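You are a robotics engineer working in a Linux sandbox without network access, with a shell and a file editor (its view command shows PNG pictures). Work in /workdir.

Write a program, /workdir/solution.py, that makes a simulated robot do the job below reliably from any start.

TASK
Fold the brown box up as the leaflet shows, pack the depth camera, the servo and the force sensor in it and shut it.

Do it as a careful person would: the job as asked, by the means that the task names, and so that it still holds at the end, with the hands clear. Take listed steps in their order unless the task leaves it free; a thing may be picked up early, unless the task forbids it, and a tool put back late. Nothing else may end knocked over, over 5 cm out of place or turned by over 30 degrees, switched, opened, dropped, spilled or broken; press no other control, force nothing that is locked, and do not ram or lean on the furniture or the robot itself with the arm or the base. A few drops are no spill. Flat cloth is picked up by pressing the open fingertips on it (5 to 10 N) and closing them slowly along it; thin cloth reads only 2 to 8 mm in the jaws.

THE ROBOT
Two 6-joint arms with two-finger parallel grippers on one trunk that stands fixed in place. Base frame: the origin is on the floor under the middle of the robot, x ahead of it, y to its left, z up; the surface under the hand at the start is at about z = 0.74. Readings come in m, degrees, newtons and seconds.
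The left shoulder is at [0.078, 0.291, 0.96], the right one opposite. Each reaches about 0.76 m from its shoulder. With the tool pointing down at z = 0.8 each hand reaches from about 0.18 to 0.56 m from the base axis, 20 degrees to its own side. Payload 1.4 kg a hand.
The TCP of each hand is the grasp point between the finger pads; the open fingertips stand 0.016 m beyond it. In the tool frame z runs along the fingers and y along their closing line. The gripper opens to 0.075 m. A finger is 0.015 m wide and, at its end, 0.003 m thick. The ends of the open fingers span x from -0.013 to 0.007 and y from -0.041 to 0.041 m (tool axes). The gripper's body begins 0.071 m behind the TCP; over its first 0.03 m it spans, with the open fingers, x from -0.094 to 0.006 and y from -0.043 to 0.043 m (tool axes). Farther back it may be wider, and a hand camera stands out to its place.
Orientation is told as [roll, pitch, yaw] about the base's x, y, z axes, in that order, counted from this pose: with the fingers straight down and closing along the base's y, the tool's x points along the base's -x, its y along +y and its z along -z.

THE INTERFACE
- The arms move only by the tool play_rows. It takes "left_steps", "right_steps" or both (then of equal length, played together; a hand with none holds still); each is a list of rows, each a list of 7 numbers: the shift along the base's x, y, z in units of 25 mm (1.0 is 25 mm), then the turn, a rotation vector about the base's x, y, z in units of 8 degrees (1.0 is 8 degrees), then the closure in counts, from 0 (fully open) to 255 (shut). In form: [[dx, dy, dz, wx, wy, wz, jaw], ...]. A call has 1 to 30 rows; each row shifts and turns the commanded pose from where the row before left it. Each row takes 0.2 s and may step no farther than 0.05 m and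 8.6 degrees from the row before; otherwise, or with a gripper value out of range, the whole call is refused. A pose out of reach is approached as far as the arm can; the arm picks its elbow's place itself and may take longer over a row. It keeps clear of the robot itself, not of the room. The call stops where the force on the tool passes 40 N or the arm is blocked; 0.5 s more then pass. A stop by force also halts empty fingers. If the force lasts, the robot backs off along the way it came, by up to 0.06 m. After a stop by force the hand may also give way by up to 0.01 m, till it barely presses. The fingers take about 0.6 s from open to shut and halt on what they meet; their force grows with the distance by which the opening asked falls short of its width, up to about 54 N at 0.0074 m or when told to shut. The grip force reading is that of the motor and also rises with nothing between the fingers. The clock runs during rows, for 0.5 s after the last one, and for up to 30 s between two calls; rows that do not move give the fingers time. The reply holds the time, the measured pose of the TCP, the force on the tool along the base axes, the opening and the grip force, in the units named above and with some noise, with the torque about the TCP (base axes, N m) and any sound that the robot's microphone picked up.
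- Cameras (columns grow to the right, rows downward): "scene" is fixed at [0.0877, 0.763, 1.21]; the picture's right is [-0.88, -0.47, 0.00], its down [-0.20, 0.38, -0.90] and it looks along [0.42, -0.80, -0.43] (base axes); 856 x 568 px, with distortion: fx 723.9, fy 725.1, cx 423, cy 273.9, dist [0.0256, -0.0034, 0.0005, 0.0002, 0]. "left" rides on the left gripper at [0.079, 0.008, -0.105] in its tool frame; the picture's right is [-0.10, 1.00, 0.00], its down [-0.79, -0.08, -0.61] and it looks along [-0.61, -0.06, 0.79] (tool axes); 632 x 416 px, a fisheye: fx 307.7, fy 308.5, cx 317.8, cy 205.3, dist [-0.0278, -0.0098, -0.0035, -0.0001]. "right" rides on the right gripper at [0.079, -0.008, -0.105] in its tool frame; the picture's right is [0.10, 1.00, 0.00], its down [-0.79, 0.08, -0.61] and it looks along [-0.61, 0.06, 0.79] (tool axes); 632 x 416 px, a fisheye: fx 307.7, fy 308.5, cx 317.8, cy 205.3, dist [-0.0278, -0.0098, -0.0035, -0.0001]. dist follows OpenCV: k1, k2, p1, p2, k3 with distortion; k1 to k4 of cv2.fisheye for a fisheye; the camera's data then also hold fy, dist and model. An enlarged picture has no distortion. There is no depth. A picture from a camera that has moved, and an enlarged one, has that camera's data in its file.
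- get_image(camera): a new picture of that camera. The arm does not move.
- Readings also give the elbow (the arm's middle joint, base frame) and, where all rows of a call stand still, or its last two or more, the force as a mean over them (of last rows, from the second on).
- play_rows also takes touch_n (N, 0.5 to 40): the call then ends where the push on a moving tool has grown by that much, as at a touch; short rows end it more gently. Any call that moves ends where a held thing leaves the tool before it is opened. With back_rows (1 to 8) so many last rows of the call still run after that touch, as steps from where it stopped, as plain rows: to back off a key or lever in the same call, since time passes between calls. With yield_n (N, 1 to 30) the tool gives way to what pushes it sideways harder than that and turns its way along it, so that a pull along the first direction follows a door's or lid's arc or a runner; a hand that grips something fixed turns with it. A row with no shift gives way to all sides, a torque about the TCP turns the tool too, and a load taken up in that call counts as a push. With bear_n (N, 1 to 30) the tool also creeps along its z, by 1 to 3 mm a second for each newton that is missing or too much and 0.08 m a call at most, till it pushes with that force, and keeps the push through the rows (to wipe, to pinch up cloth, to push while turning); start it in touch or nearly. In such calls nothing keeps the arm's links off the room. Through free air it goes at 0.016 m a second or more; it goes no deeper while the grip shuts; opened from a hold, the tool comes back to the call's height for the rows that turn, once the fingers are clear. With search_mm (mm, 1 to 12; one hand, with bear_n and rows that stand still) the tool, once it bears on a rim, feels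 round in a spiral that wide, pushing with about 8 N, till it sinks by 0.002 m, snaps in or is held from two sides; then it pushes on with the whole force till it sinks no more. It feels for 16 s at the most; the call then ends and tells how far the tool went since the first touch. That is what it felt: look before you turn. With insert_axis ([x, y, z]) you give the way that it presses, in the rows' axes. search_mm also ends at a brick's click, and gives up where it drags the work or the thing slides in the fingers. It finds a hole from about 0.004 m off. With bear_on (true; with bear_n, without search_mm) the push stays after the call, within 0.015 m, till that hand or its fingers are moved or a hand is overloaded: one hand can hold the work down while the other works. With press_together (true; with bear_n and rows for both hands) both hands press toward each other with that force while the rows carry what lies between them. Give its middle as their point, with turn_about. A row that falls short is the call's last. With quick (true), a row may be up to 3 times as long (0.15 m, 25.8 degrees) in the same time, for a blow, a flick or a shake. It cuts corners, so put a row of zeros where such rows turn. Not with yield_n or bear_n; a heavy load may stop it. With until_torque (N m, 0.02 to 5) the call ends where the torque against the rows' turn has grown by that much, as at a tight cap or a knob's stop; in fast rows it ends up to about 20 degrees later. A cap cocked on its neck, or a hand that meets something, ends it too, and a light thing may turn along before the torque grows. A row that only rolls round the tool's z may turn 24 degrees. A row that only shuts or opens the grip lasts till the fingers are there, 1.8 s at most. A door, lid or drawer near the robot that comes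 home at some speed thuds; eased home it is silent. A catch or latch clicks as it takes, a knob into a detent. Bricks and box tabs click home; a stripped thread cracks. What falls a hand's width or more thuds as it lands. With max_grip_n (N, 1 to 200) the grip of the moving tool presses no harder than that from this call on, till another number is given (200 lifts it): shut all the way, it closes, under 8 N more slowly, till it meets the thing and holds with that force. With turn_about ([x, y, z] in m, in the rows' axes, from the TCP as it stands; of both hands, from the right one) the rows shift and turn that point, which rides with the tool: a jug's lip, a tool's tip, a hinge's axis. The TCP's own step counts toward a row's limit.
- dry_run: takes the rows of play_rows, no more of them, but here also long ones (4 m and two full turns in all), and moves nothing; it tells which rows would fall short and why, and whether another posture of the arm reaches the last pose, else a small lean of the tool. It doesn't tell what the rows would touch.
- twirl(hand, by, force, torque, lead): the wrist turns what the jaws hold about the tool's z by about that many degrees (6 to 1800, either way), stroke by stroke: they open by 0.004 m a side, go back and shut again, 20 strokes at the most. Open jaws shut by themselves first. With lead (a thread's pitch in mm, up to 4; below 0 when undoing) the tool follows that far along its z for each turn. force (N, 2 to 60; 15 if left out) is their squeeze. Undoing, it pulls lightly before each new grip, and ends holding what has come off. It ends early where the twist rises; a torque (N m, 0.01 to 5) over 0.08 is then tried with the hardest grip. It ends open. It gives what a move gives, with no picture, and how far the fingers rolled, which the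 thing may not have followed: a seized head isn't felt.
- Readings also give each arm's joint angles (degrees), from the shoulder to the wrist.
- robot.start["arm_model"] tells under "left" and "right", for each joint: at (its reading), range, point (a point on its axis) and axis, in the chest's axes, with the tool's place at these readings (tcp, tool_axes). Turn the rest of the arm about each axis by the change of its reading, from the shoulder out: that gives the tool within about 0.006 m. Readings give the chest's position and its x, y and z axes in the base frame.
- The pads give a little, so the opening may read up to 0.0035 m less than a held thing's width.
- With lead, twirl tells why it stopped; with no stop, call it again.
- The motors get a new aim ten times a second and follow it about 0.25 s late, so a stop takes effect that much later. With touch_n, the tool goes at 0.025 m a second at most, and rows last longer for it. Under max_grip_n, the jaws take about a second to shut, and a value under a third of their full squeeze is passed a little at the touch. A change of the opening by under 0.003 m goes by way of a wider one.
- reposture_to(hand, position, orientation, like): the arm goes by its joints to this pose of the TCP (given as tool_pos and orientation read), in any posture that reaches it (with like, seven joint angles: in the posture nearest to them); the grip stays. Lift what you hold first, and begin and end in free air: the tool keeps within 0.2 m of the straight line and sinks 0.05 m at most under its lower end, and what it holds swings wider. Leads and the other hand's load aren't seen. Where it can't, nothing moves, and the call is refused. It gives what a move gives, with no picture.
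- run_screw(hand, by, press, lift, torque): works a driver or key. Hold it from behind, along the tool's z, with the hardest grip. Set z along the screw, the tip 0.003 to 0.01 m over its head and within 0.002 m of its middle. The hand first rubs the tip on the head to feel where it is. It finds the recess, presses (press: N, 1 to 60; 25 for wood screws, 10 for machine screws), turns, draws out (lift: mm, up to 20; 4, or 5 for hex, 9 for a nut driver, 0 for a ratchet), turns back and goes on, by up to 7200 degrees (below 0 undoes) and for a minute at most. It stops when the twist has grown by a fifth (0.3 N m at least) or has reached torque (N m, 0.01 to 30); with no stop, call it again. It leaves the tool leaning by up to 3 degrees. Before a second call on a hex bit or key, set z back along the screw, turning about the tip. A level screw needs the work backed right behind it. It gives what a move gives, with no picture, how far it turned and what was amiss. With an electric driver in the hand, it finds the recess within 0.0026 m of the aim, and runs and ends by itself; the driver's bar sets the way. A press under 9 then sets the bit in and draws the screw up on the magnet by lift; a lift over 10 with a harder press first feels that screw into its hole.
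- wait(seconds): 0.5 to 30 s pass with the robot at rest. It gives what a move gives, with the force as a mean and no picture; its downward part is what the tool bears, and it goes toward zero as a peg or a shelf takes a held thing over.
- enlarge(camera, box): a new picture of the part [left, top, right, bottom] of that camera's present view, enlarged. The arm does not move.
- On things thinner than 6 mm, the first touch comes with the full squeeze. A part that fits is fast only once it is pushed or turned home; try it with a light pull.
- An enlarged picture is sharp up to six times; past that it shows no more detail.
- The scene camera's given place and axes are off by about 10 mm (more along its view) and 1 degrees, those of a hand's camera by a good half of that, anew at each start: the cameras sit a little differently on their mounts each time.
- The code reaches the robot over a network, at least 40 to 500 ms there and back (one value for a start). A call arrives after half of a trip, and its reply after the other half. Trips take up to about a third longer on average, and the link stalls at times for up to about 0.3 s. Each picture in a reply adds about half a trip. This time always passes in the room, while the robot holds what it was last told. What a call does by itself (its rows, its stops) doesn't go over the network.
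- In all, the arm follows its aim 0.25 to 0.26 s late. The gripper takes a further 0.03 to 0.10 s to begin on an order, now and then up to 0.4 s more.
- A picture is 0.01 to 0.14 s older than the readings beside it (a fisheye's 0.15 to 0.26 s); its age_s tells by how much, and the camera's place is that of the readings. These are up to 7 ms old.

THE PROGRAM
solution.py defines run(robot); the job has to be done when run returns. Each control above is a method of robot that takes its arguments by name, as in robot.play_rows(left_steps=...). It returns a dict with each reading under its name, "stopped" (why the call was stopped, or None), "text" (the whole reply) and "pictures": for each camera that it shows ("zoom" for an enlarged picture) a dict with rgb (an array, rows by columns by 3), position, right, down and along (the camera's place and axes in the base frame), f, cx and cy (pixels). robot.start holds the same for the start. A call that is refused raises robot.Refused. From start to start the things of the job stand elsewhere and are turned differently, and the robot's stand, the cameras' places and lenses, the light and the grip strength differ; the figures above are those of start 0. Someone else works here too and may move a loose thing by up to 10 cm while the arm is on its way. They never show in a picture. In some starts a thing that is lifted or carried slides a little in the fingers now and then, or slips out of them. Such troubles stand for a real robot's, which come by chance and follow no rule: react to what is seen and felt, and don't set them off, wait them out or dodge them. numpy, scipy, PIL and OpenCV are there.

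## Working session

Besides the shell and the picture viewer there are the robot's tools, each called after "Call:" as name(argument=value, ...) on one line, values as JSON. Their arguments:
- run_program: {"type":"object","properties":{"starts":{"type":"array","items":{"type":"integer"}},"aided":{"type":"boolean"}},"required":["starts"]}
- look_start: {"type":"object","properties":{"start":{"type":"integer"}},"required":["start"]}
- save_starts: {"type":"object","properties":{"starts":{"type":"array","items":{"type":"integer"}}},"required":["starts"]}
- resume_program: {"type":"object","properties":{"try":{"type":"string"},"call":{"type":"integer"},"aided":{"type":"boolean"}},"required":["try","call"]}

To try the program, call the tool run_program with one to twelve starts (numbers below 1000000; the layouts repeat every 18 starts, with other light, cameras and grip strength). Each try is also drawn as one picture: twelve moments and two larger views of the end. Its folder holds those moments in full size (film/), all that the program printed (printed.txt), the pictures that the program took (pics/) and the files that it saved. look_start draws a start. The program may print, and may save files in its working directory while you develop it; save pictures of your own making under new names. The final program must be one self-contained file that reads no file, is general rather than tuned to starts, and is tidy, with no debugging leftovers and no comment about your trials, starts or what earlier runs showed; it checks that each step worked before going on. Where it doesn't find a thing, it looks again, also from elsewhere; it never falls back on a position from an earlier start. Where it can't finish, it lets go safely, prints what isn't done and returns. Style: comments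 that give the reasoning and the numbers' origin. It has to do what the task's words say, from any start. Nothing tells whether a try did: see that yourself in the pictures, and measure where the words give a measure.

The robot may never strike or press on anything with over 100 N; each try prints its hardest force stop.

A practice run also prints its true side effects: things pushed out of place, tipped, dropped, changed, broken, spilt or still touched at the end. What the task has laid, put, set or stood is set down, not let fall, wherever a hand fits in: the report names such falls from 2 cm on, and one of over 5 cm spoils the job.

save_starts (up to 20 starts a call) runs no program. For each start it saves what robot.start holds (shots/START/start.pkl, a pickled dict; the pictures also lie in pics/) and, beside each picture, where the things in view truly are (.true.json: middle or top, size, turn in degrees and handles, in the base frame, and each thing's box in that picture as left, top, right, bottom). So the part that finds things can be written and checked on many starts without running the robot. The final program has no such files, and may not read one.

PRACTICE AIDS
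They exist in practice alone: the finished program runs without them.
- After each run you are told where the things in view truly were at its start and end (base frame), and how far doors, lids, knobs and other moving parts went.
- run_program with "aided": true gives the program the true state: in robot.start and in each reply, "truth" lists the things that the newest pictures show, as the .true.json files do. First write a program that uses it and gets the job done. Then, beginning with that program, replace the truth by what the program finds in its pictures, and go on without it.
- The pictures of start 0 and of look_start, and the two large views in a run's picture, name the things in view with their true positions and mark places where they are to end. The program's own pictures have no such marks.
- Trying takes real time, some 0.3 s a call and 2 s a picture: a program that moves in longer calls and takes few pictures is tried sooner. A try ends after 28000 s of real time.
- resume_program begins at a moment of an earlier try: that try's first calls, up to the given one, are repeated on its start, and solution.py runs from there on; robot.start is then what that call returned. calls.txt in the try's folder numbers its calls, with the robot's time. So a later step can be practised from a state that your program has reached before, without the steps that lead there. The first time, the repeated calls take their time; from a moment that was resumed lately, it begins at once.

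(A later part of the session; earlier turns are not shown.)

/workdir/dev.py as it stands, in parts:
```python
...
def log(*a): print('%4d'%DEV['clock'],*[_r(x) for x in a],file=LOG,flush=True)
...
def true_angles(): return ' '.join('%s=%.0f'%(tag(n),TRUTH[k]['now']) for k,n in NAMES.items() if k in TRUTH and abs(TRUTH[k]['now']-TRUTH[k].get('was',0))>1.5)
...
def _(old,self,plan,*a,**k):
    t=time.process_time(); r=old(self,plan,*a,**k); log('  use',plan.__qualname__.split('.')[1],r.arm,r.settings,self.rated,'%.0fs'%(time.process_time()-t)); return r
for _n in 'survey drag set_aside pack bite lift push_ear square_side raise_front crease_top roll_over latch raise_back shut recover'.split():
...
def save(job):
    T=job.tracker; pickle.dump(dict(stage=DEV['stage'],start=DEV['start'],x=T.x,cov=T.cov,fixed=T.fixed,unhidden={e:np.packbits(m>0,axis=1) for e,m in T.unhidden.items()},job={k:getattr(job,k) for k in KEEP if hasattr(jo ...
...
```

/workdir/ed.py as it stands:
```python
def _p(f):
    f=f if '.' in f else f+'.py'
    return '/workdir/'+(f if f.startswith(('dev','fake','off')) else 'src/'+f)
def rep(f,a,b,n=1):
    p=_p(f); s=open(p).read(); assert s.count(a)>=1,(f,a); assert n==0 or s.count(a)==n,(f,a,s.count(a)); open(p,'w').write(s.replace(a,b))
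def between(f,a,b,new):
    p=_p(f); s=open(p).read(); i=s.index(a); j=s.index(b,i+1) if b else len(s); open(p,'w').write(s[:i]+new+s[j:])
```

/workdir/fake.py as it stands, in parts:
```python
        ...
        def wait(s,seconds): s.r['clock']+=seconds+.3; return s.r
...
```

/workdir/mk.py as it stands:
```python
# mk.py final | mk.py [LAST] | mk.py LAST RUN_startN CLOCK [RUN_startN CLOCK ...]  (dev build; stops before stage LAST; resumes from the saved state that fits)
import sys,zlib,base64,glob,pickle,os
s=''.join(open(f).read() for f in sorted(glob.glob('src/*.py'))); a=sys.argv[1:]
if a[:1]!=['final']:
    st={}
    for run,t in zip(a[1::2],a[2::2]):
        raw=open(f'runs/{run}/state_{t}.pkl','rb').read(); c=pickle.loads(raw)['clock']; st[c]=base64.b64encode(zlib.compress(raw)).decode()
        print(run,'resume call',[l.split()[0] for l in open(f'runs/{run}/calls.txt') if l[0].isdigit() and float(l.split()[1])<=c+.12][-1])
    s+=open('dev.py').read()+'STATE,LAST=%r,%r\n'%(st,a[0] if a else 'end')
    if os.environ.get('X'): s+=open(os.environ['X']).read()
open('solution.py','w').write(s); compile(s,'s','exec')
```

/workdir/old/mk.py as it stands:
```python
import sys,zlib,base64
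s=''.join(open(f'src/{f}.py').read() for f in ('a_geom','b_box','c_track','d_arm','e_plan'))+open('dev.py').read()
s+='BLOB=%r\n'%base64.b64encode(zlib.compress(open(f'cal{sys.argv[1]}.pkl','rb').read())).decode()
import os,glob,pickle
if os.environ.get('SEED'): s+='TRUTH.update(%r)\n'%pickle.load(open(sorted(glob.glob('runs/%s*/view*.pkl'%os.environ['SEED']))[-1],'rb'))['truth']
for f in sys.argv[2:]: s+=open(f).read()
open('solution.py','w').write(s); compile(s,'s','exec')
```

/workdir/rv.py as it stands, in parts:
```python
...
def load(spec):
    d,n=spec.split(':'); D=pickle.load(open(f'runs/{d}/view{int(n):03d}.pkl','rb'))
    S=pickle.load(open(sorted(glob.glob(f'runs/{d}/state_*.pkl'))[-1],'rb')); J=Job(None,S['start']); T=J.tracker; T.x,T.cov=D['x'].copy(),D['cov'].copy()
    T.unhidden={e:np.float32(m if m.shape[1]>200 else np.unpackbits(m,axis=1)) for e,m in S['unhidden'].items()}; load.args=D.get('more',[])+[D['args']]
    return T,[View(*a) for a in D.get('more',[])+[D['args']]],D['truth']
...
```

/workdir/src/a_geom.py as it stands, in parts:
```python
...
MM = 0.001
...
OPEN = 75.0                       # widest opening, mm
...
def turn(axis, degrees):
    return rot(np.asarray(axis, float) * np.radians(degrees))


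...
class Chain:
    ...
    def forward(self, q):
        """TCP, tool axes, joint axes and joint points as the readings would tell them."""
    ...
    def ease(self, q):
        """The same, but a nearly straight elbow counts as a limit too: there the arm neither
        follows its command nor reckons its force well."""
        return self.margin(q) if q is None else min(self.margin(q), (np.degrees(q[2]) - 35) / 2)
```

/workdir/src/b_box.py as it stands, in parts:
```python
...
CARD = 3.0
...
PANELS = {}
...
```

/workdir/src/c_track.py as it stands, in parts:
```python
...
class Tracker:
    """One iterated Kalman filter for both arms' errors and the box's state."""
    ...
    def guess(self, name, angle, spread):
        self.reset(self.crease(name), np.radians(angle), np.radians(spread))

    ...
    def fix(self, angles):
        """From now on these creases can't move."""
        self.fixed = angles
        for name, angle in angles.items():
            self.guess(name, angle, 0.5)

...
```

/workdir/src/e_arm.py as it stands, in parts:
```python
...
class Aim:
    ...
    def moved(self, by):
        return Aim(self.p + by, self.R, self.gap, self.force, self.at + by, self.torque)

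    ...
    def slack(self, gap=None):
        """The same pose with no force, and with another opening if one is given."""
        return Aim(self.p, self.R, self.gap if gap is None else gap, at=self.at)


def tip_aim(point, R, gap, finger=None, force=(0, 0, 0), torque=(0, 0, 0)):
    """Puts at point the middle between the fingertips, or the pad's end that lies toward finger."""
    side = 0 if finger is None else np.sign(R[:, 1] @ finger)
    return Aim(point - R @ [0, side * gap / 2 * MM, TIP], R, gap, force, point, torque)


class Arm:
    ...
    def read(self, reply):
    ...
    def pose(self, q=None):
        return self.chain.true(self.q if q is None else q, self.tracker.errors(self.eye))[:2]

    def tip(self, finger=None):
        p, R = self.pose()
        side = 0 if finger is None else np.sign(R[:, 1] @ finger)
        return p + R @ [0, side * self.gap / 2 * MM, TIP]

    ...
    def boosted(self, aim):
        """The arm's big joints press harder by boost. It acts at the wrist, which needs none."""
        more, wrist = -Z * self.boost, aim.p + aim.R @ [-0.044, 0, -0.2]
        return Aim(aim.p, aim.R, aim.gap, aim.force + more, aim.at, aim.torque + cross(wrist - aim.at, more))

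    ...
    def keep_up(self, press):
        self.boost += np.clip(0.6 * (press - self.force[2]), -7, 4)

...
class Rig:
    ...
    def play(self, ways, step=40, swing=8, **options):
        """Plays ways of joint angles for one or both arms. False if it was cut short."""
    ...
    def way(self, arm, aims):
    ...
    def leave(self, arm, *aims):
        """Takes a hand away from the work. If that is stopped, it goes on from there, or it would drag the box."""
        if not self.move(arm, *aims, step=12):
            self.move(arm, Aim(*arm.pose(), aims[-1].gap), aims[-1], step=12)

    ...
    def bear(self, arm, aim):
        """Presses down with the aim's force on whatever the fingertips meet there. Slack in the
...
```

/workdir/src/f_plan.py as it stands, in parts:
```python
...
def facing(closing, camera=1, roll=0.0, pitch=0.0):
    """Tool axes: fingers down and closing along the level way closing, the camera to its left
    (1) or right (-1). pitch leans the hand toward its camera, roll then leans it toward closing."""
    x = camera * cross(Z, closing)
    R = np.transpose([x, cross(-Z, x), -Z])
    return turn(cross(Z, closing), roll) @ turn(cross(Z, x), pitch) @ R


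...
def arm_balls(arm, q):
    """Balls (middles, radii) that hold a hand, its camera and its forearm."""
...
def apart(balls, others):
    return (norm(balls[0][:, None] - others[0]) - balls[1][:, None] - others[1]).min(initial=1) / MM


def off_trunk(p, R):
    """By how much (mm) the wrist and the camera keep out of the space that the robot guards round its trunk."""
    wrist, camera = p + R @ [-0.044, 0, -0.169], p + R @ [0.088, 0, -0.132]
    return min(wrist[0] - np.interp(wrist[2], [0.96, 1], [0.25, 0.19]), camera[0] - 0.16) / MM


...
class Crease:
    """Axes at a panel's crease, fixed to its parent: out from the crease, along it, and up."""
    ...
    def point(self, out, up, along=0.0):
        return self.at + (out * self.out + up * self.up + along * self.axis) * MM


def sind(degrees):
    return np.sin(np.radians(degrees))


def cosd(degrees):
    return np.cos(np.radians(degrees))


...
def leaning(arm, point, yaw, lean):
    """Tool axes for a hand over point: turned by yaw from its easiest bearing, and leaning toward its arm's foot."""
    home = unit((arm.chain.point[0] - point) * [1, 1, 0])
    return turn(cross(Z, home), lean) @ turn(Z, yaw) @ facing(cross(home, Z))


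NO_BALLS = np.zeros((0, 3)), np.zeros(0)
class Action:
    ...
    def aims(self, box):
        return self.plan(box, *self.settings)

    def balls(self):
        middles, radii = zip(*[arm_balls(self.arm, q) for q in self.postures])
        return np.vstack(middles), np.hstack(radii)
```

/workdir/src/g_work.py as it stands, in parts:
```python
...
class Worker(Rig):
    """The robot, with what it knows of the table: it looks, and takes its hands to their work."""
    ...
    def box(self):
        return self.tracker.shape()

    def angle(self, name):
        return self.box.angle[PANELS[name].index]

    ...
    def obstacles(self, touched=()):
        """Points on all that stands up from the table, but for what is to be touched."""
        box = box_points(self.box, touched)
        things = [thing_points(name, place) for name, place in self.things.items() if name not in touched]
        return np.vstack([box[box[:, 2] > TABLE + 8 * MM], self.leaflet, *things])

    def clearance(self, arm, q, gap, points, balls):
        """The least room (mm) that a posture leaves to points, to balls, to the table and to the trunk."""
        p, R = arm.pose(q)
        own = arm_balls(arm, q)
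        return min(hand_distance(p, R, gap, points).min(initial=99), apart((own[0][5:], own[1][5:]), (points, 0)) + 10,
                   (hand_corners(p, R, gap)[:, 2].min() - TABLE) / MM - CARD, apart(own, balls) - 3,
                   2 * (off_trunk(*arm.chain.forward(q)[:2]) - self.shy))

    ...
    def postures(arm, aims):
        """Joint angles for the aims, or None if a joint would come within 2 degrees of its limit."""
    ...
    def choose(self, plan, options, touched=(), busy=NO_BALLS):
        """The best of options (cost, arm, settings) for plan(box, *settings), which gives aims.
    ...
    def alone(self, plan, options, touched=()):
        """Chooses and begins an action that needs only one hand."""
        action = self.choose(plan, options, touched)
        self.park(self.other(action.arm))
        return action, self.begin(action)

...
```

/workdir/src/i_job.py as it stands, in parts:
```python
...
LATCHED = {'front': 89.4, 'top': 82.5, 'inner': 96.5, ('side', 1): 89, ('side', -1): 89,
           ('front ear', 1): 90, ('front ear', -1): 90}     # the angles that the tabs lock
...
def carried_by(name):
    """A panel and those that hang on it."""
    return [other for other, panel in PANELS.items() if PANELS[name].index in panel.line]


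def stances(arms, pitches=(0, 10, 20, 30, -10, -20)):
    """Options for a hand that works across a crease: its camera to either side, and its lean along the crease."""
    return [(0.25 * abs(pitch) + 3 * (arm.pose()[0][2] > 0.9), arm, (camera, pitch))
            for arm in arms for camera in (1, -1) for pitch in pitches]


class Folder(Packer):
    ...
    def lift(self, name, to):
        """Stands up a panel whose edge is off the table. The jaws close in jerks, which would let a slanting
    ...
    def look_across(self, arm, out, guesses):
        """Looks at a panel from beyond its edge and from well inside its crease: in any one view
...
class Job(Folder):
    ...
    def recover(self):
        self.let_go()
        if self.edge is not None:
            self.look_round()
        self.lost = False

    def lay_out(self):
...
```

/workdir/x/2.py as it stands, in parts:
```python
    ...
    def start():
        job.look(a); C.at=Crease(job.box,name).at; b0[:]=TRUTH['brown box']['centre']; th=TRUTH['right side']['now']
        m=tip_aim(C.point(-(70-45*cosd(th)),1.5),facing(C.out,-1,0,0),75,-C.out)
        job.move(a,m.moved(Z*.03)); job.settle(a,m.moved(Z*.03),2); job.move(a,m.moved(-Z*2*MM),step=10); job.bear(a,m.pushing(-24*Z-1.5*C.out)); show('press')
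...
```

```bash
cd /workdir && cat > t13.py <<'E'
# room between the lifting hand and the holder
import pickle,sys,numpy as np,glob,itertools
exec(''.join(open(f).read() for f in sorted(glob.glob('src/*.py'))))
st=pickle.load(open('shots/6/start.pkl','rb')); J=Job(None,st); J.tracker.x[Tracker.PLACE]=[float(sys.argv[1]),.07,np.pi]
class Stop(Exception): pass
for name in [('side',1),('side',-1),('wing',1),('wing',-1),'flap']:
    if name==('wing',1): J.tracker.fix(LATCHED); [J.tracker.guess(('back ear',s),86,1) for s in(1,-1)]
    J.tracker.guess(name,20,1); got={}
    def ch(plan,options,touched=(),busy=NO_BALLS): got.update(plan=plan,options=options,touched=touched,busy=busy); raise Stop
    J.choose=ch
    try: J.lift(name,106)
    except Stop: pass
    acts=[]
    for o in got['options']:
        try: a=Worker.choose(J,got['plan'],[o],got['touched']); acts.append((J.rated[0]-o[0],a,a.balls()))
        except OutOfReach: pass
    panel=PANELS[name]; parent=list(PANELS)[panel.parent.index]; holds={0:[],1:[]}; box=J.box; pts=J.obstacles([parent])
    for arm in J.arms:
      for behind in ((95,) if name=='flap' else (125,150)):
        for al in (-50,-25,0,25,50):
          for yaw in (0,45,-45,90,-90):
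            for lean in (0,15,25,35):
              for away in (0,15,30):
                at=box.point(parent,[*(panel.at/MM+al*panel.axis-behind*panel.out)[:2],CARD]); aim=tip_aim(at,turn(Crease(box,name).axis,away)@leaning(arm,at,yaw,lean),0,force=-25*Z)
                if aim.R[2,2]>-cosd(38): continue
                q=J.postures(arm,[aim])
                if q and arm.chain.ease(q[0])>8 and J.clearance(arm,q[0],0,pts,NO_BALLS)>8: holds[arm.eye].append(((behind,al,yaw,lean,away),arm_balls(arm,q[0])))
    res=[]
    for c,a,b in acts:
        H=[(round(apart(hb,b)),h) for h,hb in holds[1-a.arm.eye] if abs(h[1]-a.settings[2])<=25]
        if H and c<4: res.append((max(H),a.arm.name,a.settings,round(c,1),max([h for h in H if h[1][4]==0 and h[1][3]<=25],default=0)))
    print(name,len(acts))
    for r in sorted(res)[::-1][:3]+[r for r in sorted(res)[::-1] if r[2][1]==0][:3]: print('  ',*r)
    J.tracker.guess(name,82,1)
E
time python3 t13.py .41
```

```text
('side', 1) 46
   (33, (150, 0, -90, 35, 30)) left (-1, 10, 0, 10) 0.0 (-4, (150, -25, -90, 15, 0))
   (32, (150, -50, -90, 35, 30)) left (-1, 10, -30, 10) 0.0 (-8, (150, -50, -90, 15, 0))
   (22, (150, -25, -90, 35, 30)) left (-1, 0, 0, 10) 0.0 (-14, (150, -25, -90, 15, 0))
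   (22, (150, -25, -90, 35, 30)) left (-1, 0, 0, 10) 0.0 (-14, (150, -25, -90, 15, 0))
   (10, (150, -50, -90, 35, 30)) left (-1, 0, -30, 10) 0.0 (-17, (150, -50, -90, 15, 0))
   (10, (125, 25, -90, 35, 30)) left (-1, 0, 30, 10) 0.0 (-15, (150, 25, -90, 15, 0))
('side', -1) 8
   (56, (150, 25, -45, 35, 0)) left (-1, -10, 0, 0) 2.7 (40, (125, 25, 45, 25, 0))
   (44, (150, -25, -45, 35, 0)) left (-1, -10, -30, 0) 0.5 (30, (150, -25, -45, 25, 0))
   (39, (150, -25, -45, 35, 0)) left (-1, 0, -30, 0) 2.6 (18, (150, -25, -45, 25, 0))
   (39, (150, -25, -45, 35, 0)) left (-1, 0, -30, 0) 2.6 (18, (150, -25, -45, 25, 0))
('wing', 1) 31
   (18, (150, 25, 90, 15, 0)) right (1, 0, 0, 20) 1.9 (18, (150, 25, 90, 15, 0))
   (17, (150, -25, 90, 35, 15)) right (1, 0, -15, 20) 1.7 (-2, (150, 0, 90, 25, 0))
   (5, (150, 25, 90, 15, 0)) right (1, 0, 15, 20) 2.0 (5, (150, 25, 90, 15, 0))
   (18, (150, 25, 90, 15, 0)) right (1, 0, 0, 20) 1.9 (18, (150, 25, 90, 15, 0))
   (17, (150, -25, 90, 35, 15)) right (1, 0, -15, 20) 1.7 (-2, (150, 0, 90, 25, 0))
   (5, (150, 25, 90, 15, 0)) right (1, 0, 15, 20) 2.0 (5, (150, 25, 90, 15, 0))
('wing', -1) 10
   (51, (125, -25, -45, 35, 0)) right (1, 0, 0, 0) 1.2 (36, (125, -25, -45, 25, 0))
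   (47, (125, -25, 90, 25, 15)) right (1, 10, 0, 0) 3.7 (26, (125, -25, -45, 25, 0))
   (45, (125, -25, -45, 35, 0)) right (1, 0, -15, 0) 2.3 (31, (125, -25, -45, 25, 0))
   (51, (125, -25, -45, 35, 0)) right (1, 0, 0, 0) 1.2 (36, (125, -25, -45, 25, 0))
   (45, (125, -25, -45, 35, 0)) right (1, 0, -15, 0) 2.3 (31, (125, -25, -45, 25, 0))
   (39, (125, 0, -45, 15, 15)) right (1, 0, 15, 0) 0.1 (33, (125, 0, -45, 25, 0))
flap 27
   (36, (95, 0, 90, 15, 15)) right (-1, 10, -15, 20) 0.0 (31, (95, 0, 90, 25, 0))
   (36, (95, 0, 90, 15, 15)) right (-1, 0, -15, 20) 0.0 (32, (95, 0, 90, 25, 0))
   (35, (95, 25, 90, 25, 0)) right (-1, 0, 0, 20) 0.0 (35, (95, 25, 90, 25, 0))
   (36, (95, 0, 90, 15, 15)) right (-1, 0, -15, 20) 0.0 (32, (95, 0, 90, 25, 0))
   (35, (95, 25, 90, 25, 0)) right (-1, 0, 0, 20) 0.0 (35, (95, 25, 90, 25, 0))
   (33, (95, 0, 90, 15, 15)) right (-1, 0, 15, 20) 0.0 (30, (95, 25, 90, 25, 0))
real	0m46.769s
user	0m43.147s
sys	0m0.130s
```

```bash
cd /workdir && python3 - <<'E'
s=open('t13.py').read()
s=s.replace("for away in (0,15,30)","for away in (0,)")
i=s.index("    res=[]")
s=s[:i]+'''    print(name)
    for c,a,b in acts:
        if c>4 or a.settings[1]: continue
        out=[]
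        for lim in (10,35,60,85):
            H=[(round(apart(hb,b)),h[:4]) for h,hb in holds[1-a.arm.eye] if abs(h[1]-a.settings[2])<=lim]
            out.append(max(H,default=(-99,)))
        if out[-1][0]>8: print('  ',a.arm.name,a.settings,round(c,1),[o[0] for o in out],out[2][1:])
    J.tracker.guess(name,82,1)
'''
open('t13.py','w').write(s)
E
python3 t13.py .41;  python3 t13.py .44
```

```text
('side', 1)
('side', -1)
   left (-1, 0, -30, 0) 2.6 [39, 53, 57, 65] ((150, 25, -45, 35),)
('wing', 1)
   right (1, 0, 0, 20) 1.9 [-7, 18, 18, 18] ((150, 25, 90, 15),)
   right (1, 0, -15, 20) 1.7 [-6, -2, 11, 11] ((150, 25, 90, 15),)
('wing', -1)
   right (1, 0, 0, 0) 1.2 [32, 51, 61, 61] ((125, -50, -45, 35),)
   right (1, 0, 15, 0) 0.1 [24, 33, 57, 68] ((125, -25, -45, 35),)
   right (1, 0, -15, 0) 2.3 [45, 54, 54, 54] ((125, -50, -45, 35),)
flap
   right (-1, 0, 0, 0) 0.0 [19, 25, 36, 36] ((95, 50, 90, 25),)
   right (-1, 0, 0, 10) 0.0 [24, 30, 41, 41] ((95, 50, 90, 25),)
   right (-1, 0, 0, 20) 0.0 [29, 35, 45, 45] ((95, 50, 90, 25),)
   right (-1, 0, 15, 0) 0.0 [20, 29, 29, 29] ((95, 50, 90, 25),)
   right (-1, 0, 15, 10) 0.0 [25, 33, 33, 33] ((95, 50, 90, 25),)
   right (-1, 0, 15, 20) 0.0 [30, 38, 38, 38] ((95, 50, 90, 25),)
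   right (-1, 0, -15, 0) 0.0 [18, 22, 32, 45] ((95, 25, 90, 25),)
   right (-1, 0, -15, 10) 0.0 [23, 27, 36, 49] ((95, 25, 90, 25),)
   right (-1, 0, -15, 20) 0.0 [28, 32, 41, 53] ((95, 25, 90, 25),)
('side', 1)
   left (-1, 0, 0, 20) 0.0 [-19, 0, 12, 12] ((150, -50, -90, 15),)
   right (1, 0, -30, 20) 0.0 [-28, -15, -2, 11] ((150, 25, 90, 15),)
('side', -1)
('wing', 1)
('wing', -1)
flap
   right (-1, 0, 0, 0) 0.0 [19, 26, 37, 37] ((95, 50, 90, 25),)
   right (-1, 0, 0, 10) 0.0 [24, 30, 41, 41] ((95, 50, 90, 25),)
   right (-1, 0, 0, 20) 0.0 [29, 35, 46, 46] ((95, 50, 90, 25),)
   right (-1, 0, 15, 0) 0.0 [21, 29, 29, 29] ((95, 50, 90, 25),)
   right (-1, 0, 15, 10) 0.0 [26, 34, 34, 34] ((95, 50, 90, 25),)
   right (-1, 0, 15, 20) 0.0 [31, 38, 38, 38] ((95, 50, 90, 25),)
   right (-1, 0, -15, 0) 0.0 [23, 23, 32, 46] ((95, 25, 90, 25),)
   right (-1, 0, -15, 10) 0.0 [28, 28, 37, 50] ((95, 25, 90, 25),)
   right (-1, 0, -15, 20) 0.0 [33, 33, 41, 54] ((95, 25, 90, 25),)
```

```bash
cd /workdir && ls runs/065_start27 | grep -v -E "^(view|state)" ; sed -n 1,3p runs/065_start27/calls.txt | cut -c1-300; awk '$2>=325 && $2<=350' runs/065_start27/calls.txt | cut -c1-330 | head -8; V=1 FROM=325 TO=360 ./lg 065_start27 24 110
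```

```text
calls.txt
film
film.png
log.txt
pics
printed.txt
solution.py
1 2.7 s play_rows
2 4.2 s wait
3 4.5 s get_image
189 327.0 s play_rows
190 329.1 s play_rows
191 331.3 s play_rows
192 332.9 s play_rows
193 334.6 s play_rows
194 336.1 s play_rows
195 337.8 s play_rows
196 339.9 s play_rows
065_start27/log.txt
 327    . bite l [99 2 -2] [-0 -0 23] g 69.2 9 s+=29
 329    . bite l [97 1 -0] [-0 -2 23] g 67 8 s+=34
 331    . bite l [98 2 1] [-4 -1 27] g 65.6 5 
 332    . bite l [98 3 3] [-6 -0 25] g 64 5 s+=31
 334    . bite l [99 3 4] [-6 -1 27] g 62.5 8 
 336    . bite l [99 3 5] [-7 -0 24] g 61 6 
 337    . bite l [99 3 7] [-6 -0 23] g 58.4 7 
 339    . bite l [100 3 8] [-4 0 24] g 56.3 9 s+=29
 341    . bite l [99 3 9] [-6 -0 25] g 55.9 7 s+=31
 343    . bite l [98 3 10] [-7 -0 24] g 55.6 5 s+=34
 344    . bite l [98 4 11] [-8 1 22] g 52.3 5 s+=36
 347    . bite l [98 4 10] [-6 -1 22] g 47.4 5 s+=35
 349    . bite l [88 3 4] [-4 -0 21] g 20.1 0 s+=28
 355    . bite l [87 4 4] [0 -2 20] g 15.6 0 
```

```bash
cd /workdir && cat > t14.py <<'E'
# largest roll for a root bite
import pickle,sys,numpy as np,glob,itertools
exec(''.join(open(f).read() for f in sorted(glob.glob('src/*.py'))))
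st=pickle.load(open('shots/6/start.pkl','rb')); J=Job(None,st)
print(np.degrees(J.arms[0].chain.range).round().tolist())
for x in (.39,.41,.44):
  J.tracker.x[Tracker.PLACE]=[x,.07,np.pi]
  for name in [('side',1),('side',-1),('wing',1),('wing',-1),'flap','top']:
    c=Crease(J.box,name); res=[]
    for arm in J.arms:
      for cam in (1,-1):
        for pitch in (0,10,20,-10,-20):
          for al in ((0,45,-45) if name[0]=='side' else (0,18,-18)):
            best=-1; aims=[]
            for r in (-3,15,29,35,40,45,50,55):
                aims.append(tip_aim(c.point(-3,1.5,al),facing(c.out,cam,-r,pitch),42,-c.out,-Z*np.interp(r,[10,40],[24,10])))
                q=J.postures(arm,[aims[0],aims[-1]])
                if not q or off_trunk(*arm.chain.forward(q[0])[:2])<0 or off_trunk(*arm.chain.forward(q[1])[:2])<0: break
                best=r
            res.append((best,-abs(pitch),arm.name[0],cam,pitch,al))
    print(x,name,[max(r for r in res if r[1]==-p) for p in (0,10,20)])
E
python3 t14.py; cat /tmp/r3c.out
```

```text
[[-148.0, 173.0], [-88.0, 118.0], [2.0, 175.0], [-88.0, 88.0], [2.0, 178.0], [-118.0, 118.0]]
0.39 ('side', 1) [(45, 0, 'l', -1, 0, 45), (45, -10, 'l', -1, 10, 45), (55, -20, 'l', 1, -20, 45)]
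0.39 ('side', -1) [(55, 0, 'l', 1, 0, -45), (55, -10, 'l', 1, 10, 0), (55, -20, 'l', 1, 20, 45)]
0.39 ('wing', 1) [(45, 0, 'r', 1, 0, 0), (45, -10, 'r', 1, 10, 18), (50, -20, 'r', 1, 20, 18)]
0.39 ('wing', -1) [(55, 0, 'r', 1, 0, 18), (55, -10, 'r', 1, 10, 18), (55, -20, 'r', -1, 20, 18)]
0.39 flap [(50, 0, 'r', -1, 0, 18), (55, -10, 'r', -1, 10, 18), (55, -20, 'r', -1, 20, 18)]
0.39 top [(55, 0, 'l', 1, 0, -18), (55, -10, 'l', 1, 10, 18), (55, -20, 'l', 1, 20, 18)]
0.41 ('side', 1) [(40, 0, 'l', -1, 0, 45), (50, -10, 'l', 1, -10, 45), (55, -20, 'l', 1, -20, 45)]
0.41 ('side', -1) [(55, 0, 'l', -1, 0, 0), (55, -10, 'l', 1, 10, -45), (55, -20, 'l', 1, 20, 0)]
0.41 ('wing', 1) [(40, 0, 'r', 1, 0, 18), (45, -10, 'r', 1, 10, 18), (45, -20, 'r', 1, 20, 18)]
0.41 ('wing', -1) [(55, 0, 'r', 1, 0, 18), (55, -10, 'r', 1, 10, 18), (55, -20, 'r', -1, 20, 18)]
0.41 flap [(50, 0, 'r', -1, 0, 18), (55, -10, 'r', -1, 10, 18), (55, -20, 'r', -1, 20, 18)]
0.41 top [(50, 0, 'l', 1, 0, 0), (55, -10, 'l', 1, 10, 18), (55, -20, 'l', 1, 20, 18)]
0.44 ('side', 1) [(35, 0, 'l', -1, 0, 45), (45, -10, 'l', 1, -10, 45), (50, -20, 'l', 1, -20, 45)]
0.44 ('side', -1) [(-1, 0, 'r', 1, 0, 45), (55, -10, 'l', -1, -10, 0), (55, -20, 'l', 1, 20, -45)]
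0.44 ('wing', 1) [(35, 0, 'r', 1, 0, 18), (40, -10, 'r', 1, 10, 18), (40, -20, 'r', 1, 20, 18)]
0.44 ('wing', -1) [(55, 0, 'r', 1, 0, 18), (-1, -10, 'r', 1, 10, 18), (55, -20, 'r', -1, 20, 18)]
0.44 flap [(45, 0, 'r', -1, 0, 18), (55, -10, 'r', -1, 10, 18), (55, -20, 'r', -1, 20, 18)]
0.44 top [(45, 0, 'l', 1, 0, 0), (55, -10, 'l', 1, 10, 18), (55, -20, 'l', 1, 20, 18)]
0 0.29 [0.24 0.29 0.3 ]
1 0.26 [0.26 0.3  0.36]
2 0.22 [0.18 0.18 0.22]
3 0.16 [0.16 0.18 0.21]
4 0.17 [0.15 0.16 0.17]
```

```bash
cd /workdir
cat > x/5.py <<'E'
def wedge(self, name, mode):
    log('BITE', name, mode); save(self)
    length, start, inside = PANELS[name].length, -3.5, 4

    def width():
        return inside + length * cosd(self.angle(name)) + 1.5 * sind(self.angle(name))

    def press(by):
        return np.interp(self.angle(name) + by, [25, 55], [24, 12])

    def plan(box, camera, pitch, along, roll):
        crease, low = Crease(box, name), 1.5 + 6 * sind(abs(pitch))
        return [tip_aim(crease.point(-inside, up, along), facing(crease.out, camera, -by, pitch), gap, -crease.out, -force * Z)
                for up, by, gap, force in ((max(25, 12 + length * sind(crease.angle)), start, width() + 10, 0),
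                                           (low, start, width() + 10, 24), (low, roll, width(), press(roll)))]

    room = 45 if name[0] == 'side' else 18
    options = [(cost + 0.02 * abs(along) + (self.angle(name) < 8) * max(0, abs(stance[1]) - 8) + 0.6 * (50 - roll), arm, (*stance, along, roll))
               for cost, arm, stance in stances(self.arms) for along in {0, room, -room} for roll in (50, 44, 38, 32)]
    action, (_, down, _) = self.alone(plan, options, carried_by(name))
    arm, crease, before, roll = action.arm, Crease(self.box, name), self.angle(name), action.settings[3]
    self.bear(arm, down)
    landed = arm.pose()[1]

    def pinning(by, gap, force):
        return arm.boosted(tip_aim(arm.tip(-crease.out), turn(crease.axis, by - start) @ landed, gap, -crease.out,
                                   -force * (Z + np.interp(by, [start, 8, 30], [0, 0.12, 0]) * crease.out)))

    want = np.interp(before, [0, 20], [15, 22])
    for gap in width() - np.array([1, 4, 7, 10]):
        going = self.play({arm: [(arm.told_q, now) for now in np.arange(gap, arm.told_gap, 1.2)[::-1]]}, max_grip_n=200)
        if arm.grip > (want if mode == 'P' else 3) or not going:
            break
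    gap, limit = (arm.told_gap, 200) if mode == 'P' else (0, want)
    going = going and self.play({arm: [(arm.told_q, gap)]}, max_grip_n=limit)
    rolled = start
    for rolls in np.linspace(start, roll, 33)[1:].reshape(8, -1):
        aims = [pinning(by, arm.gap, press(by)) for by in rolls]
        going = going and self.play({arm: [(q, gap) for q, _ in self.way(arm, aims)]}) and arm.grip > 1 and (before > 15 or arm.gap > width() - 14)
        rolled = rolls[-1]
        arm.keep_up(press(rolled))
        if not going:
            break
    if going and before > 15:
        self.play({arm: [(arm.told_q, 0)]}, max_grip_n=35)
    self.wait(4 if going else 0.5)
    log('   . bite l [0] [0 0 24] g', arm.gap, round(arm.grip), true_angles())
    arm.boost = 0
    back = [pinning(rolled, np.clip(arm.gap + 4, 55, OPEN), 10), pinning(rolled / 2, OPEN, 6), pinning(0, OPEN, 0)]
    self.leave(arm, *[aim if going else aim.slack() for aim in back], back[-1].moved(Z * 0.075))
    self.look_across(arm, crease.out, [(name, before + 15, 25)])
wedge.__code__=wedge.__code__.replace(co_name='bite')
def experiment(job):
    job.lay_out(); n=int(job.arms[0].q[0]*1e4)
    for name in (('side',1),('side',-1),('wing',1-2*(n//2%2))):
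        n+=1
        for k in range(4):
            if job.angle(name)>45: break
            try: wedge(job,name,'PF'[(n+(k>1 and job.angle(name)<10))%2])
            except Trouble as e: log('TROUBLE',repr(e)); job.recover()
    return True
E
python3 - <<'E'
from ed import *
rep('dev',"plan.__qualname__.split('.')[1]","plan.__qualname__.replace('wedge','.bite').split('.')[1]")
E
X=x/5.py python3 mk.py && python3 fake.py 6; grep -E "BITE|use bite" runs/fk_6/log.txt | head -30
```

```text
6 clock 353 cpu 14 LIMIT 0 TRUNK 0 aside 0
  36 BITE [side 1] P
  36   use bite left [-1 0 45 38] [9.9 9 19.7] 1s
  65 BITE [side 1] P
  65   use bite left [-1 20 0 44] [9.1 11.1 22.3] 1s
  91 BITE [side 1] P
  91   use bite left [-1 20 0 44] [9.3 10.9 22.3] 1s
 116 BITE [side 1] P
 116   use bite left [-1 20 0 44] [9.4 10.6 22.3] 1s
 144 BITE [side -1] F
 144   use bite left [-1 0 -45 50] [3 8.5 17.1] 0s
 173 BITE [side -1] F
 173   use bite left [-1 0 -45 50] [2.9 8.7 17.1] 0s
 199 BITE [side -1] F
 199   use bite left [-1 0 -45 50] [2.8 8.9 17.1] 0s
 224 BITE [side -1] F
 224   use bite left [-1 0 -45 50] [2.4 9.4 17.1] 0s
 250 BITE [wing 1] P
 250   use bite right [1 0 -18 38] [12.1 9.4 26.2] 1s
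 281 BITE [wing 1] P
 281   use bite right [1 0 -18 38] [9.1 9.4 26.2] 1s
 305 BITE [wing 1] P
 305   use bite right [1 0 -18 38] [9.2 9.3 26.2] 1s
 329 BITE [wing 1] P
 329   use bite right [1 0 -18 38] [9.3 9 26.2] 1s
```

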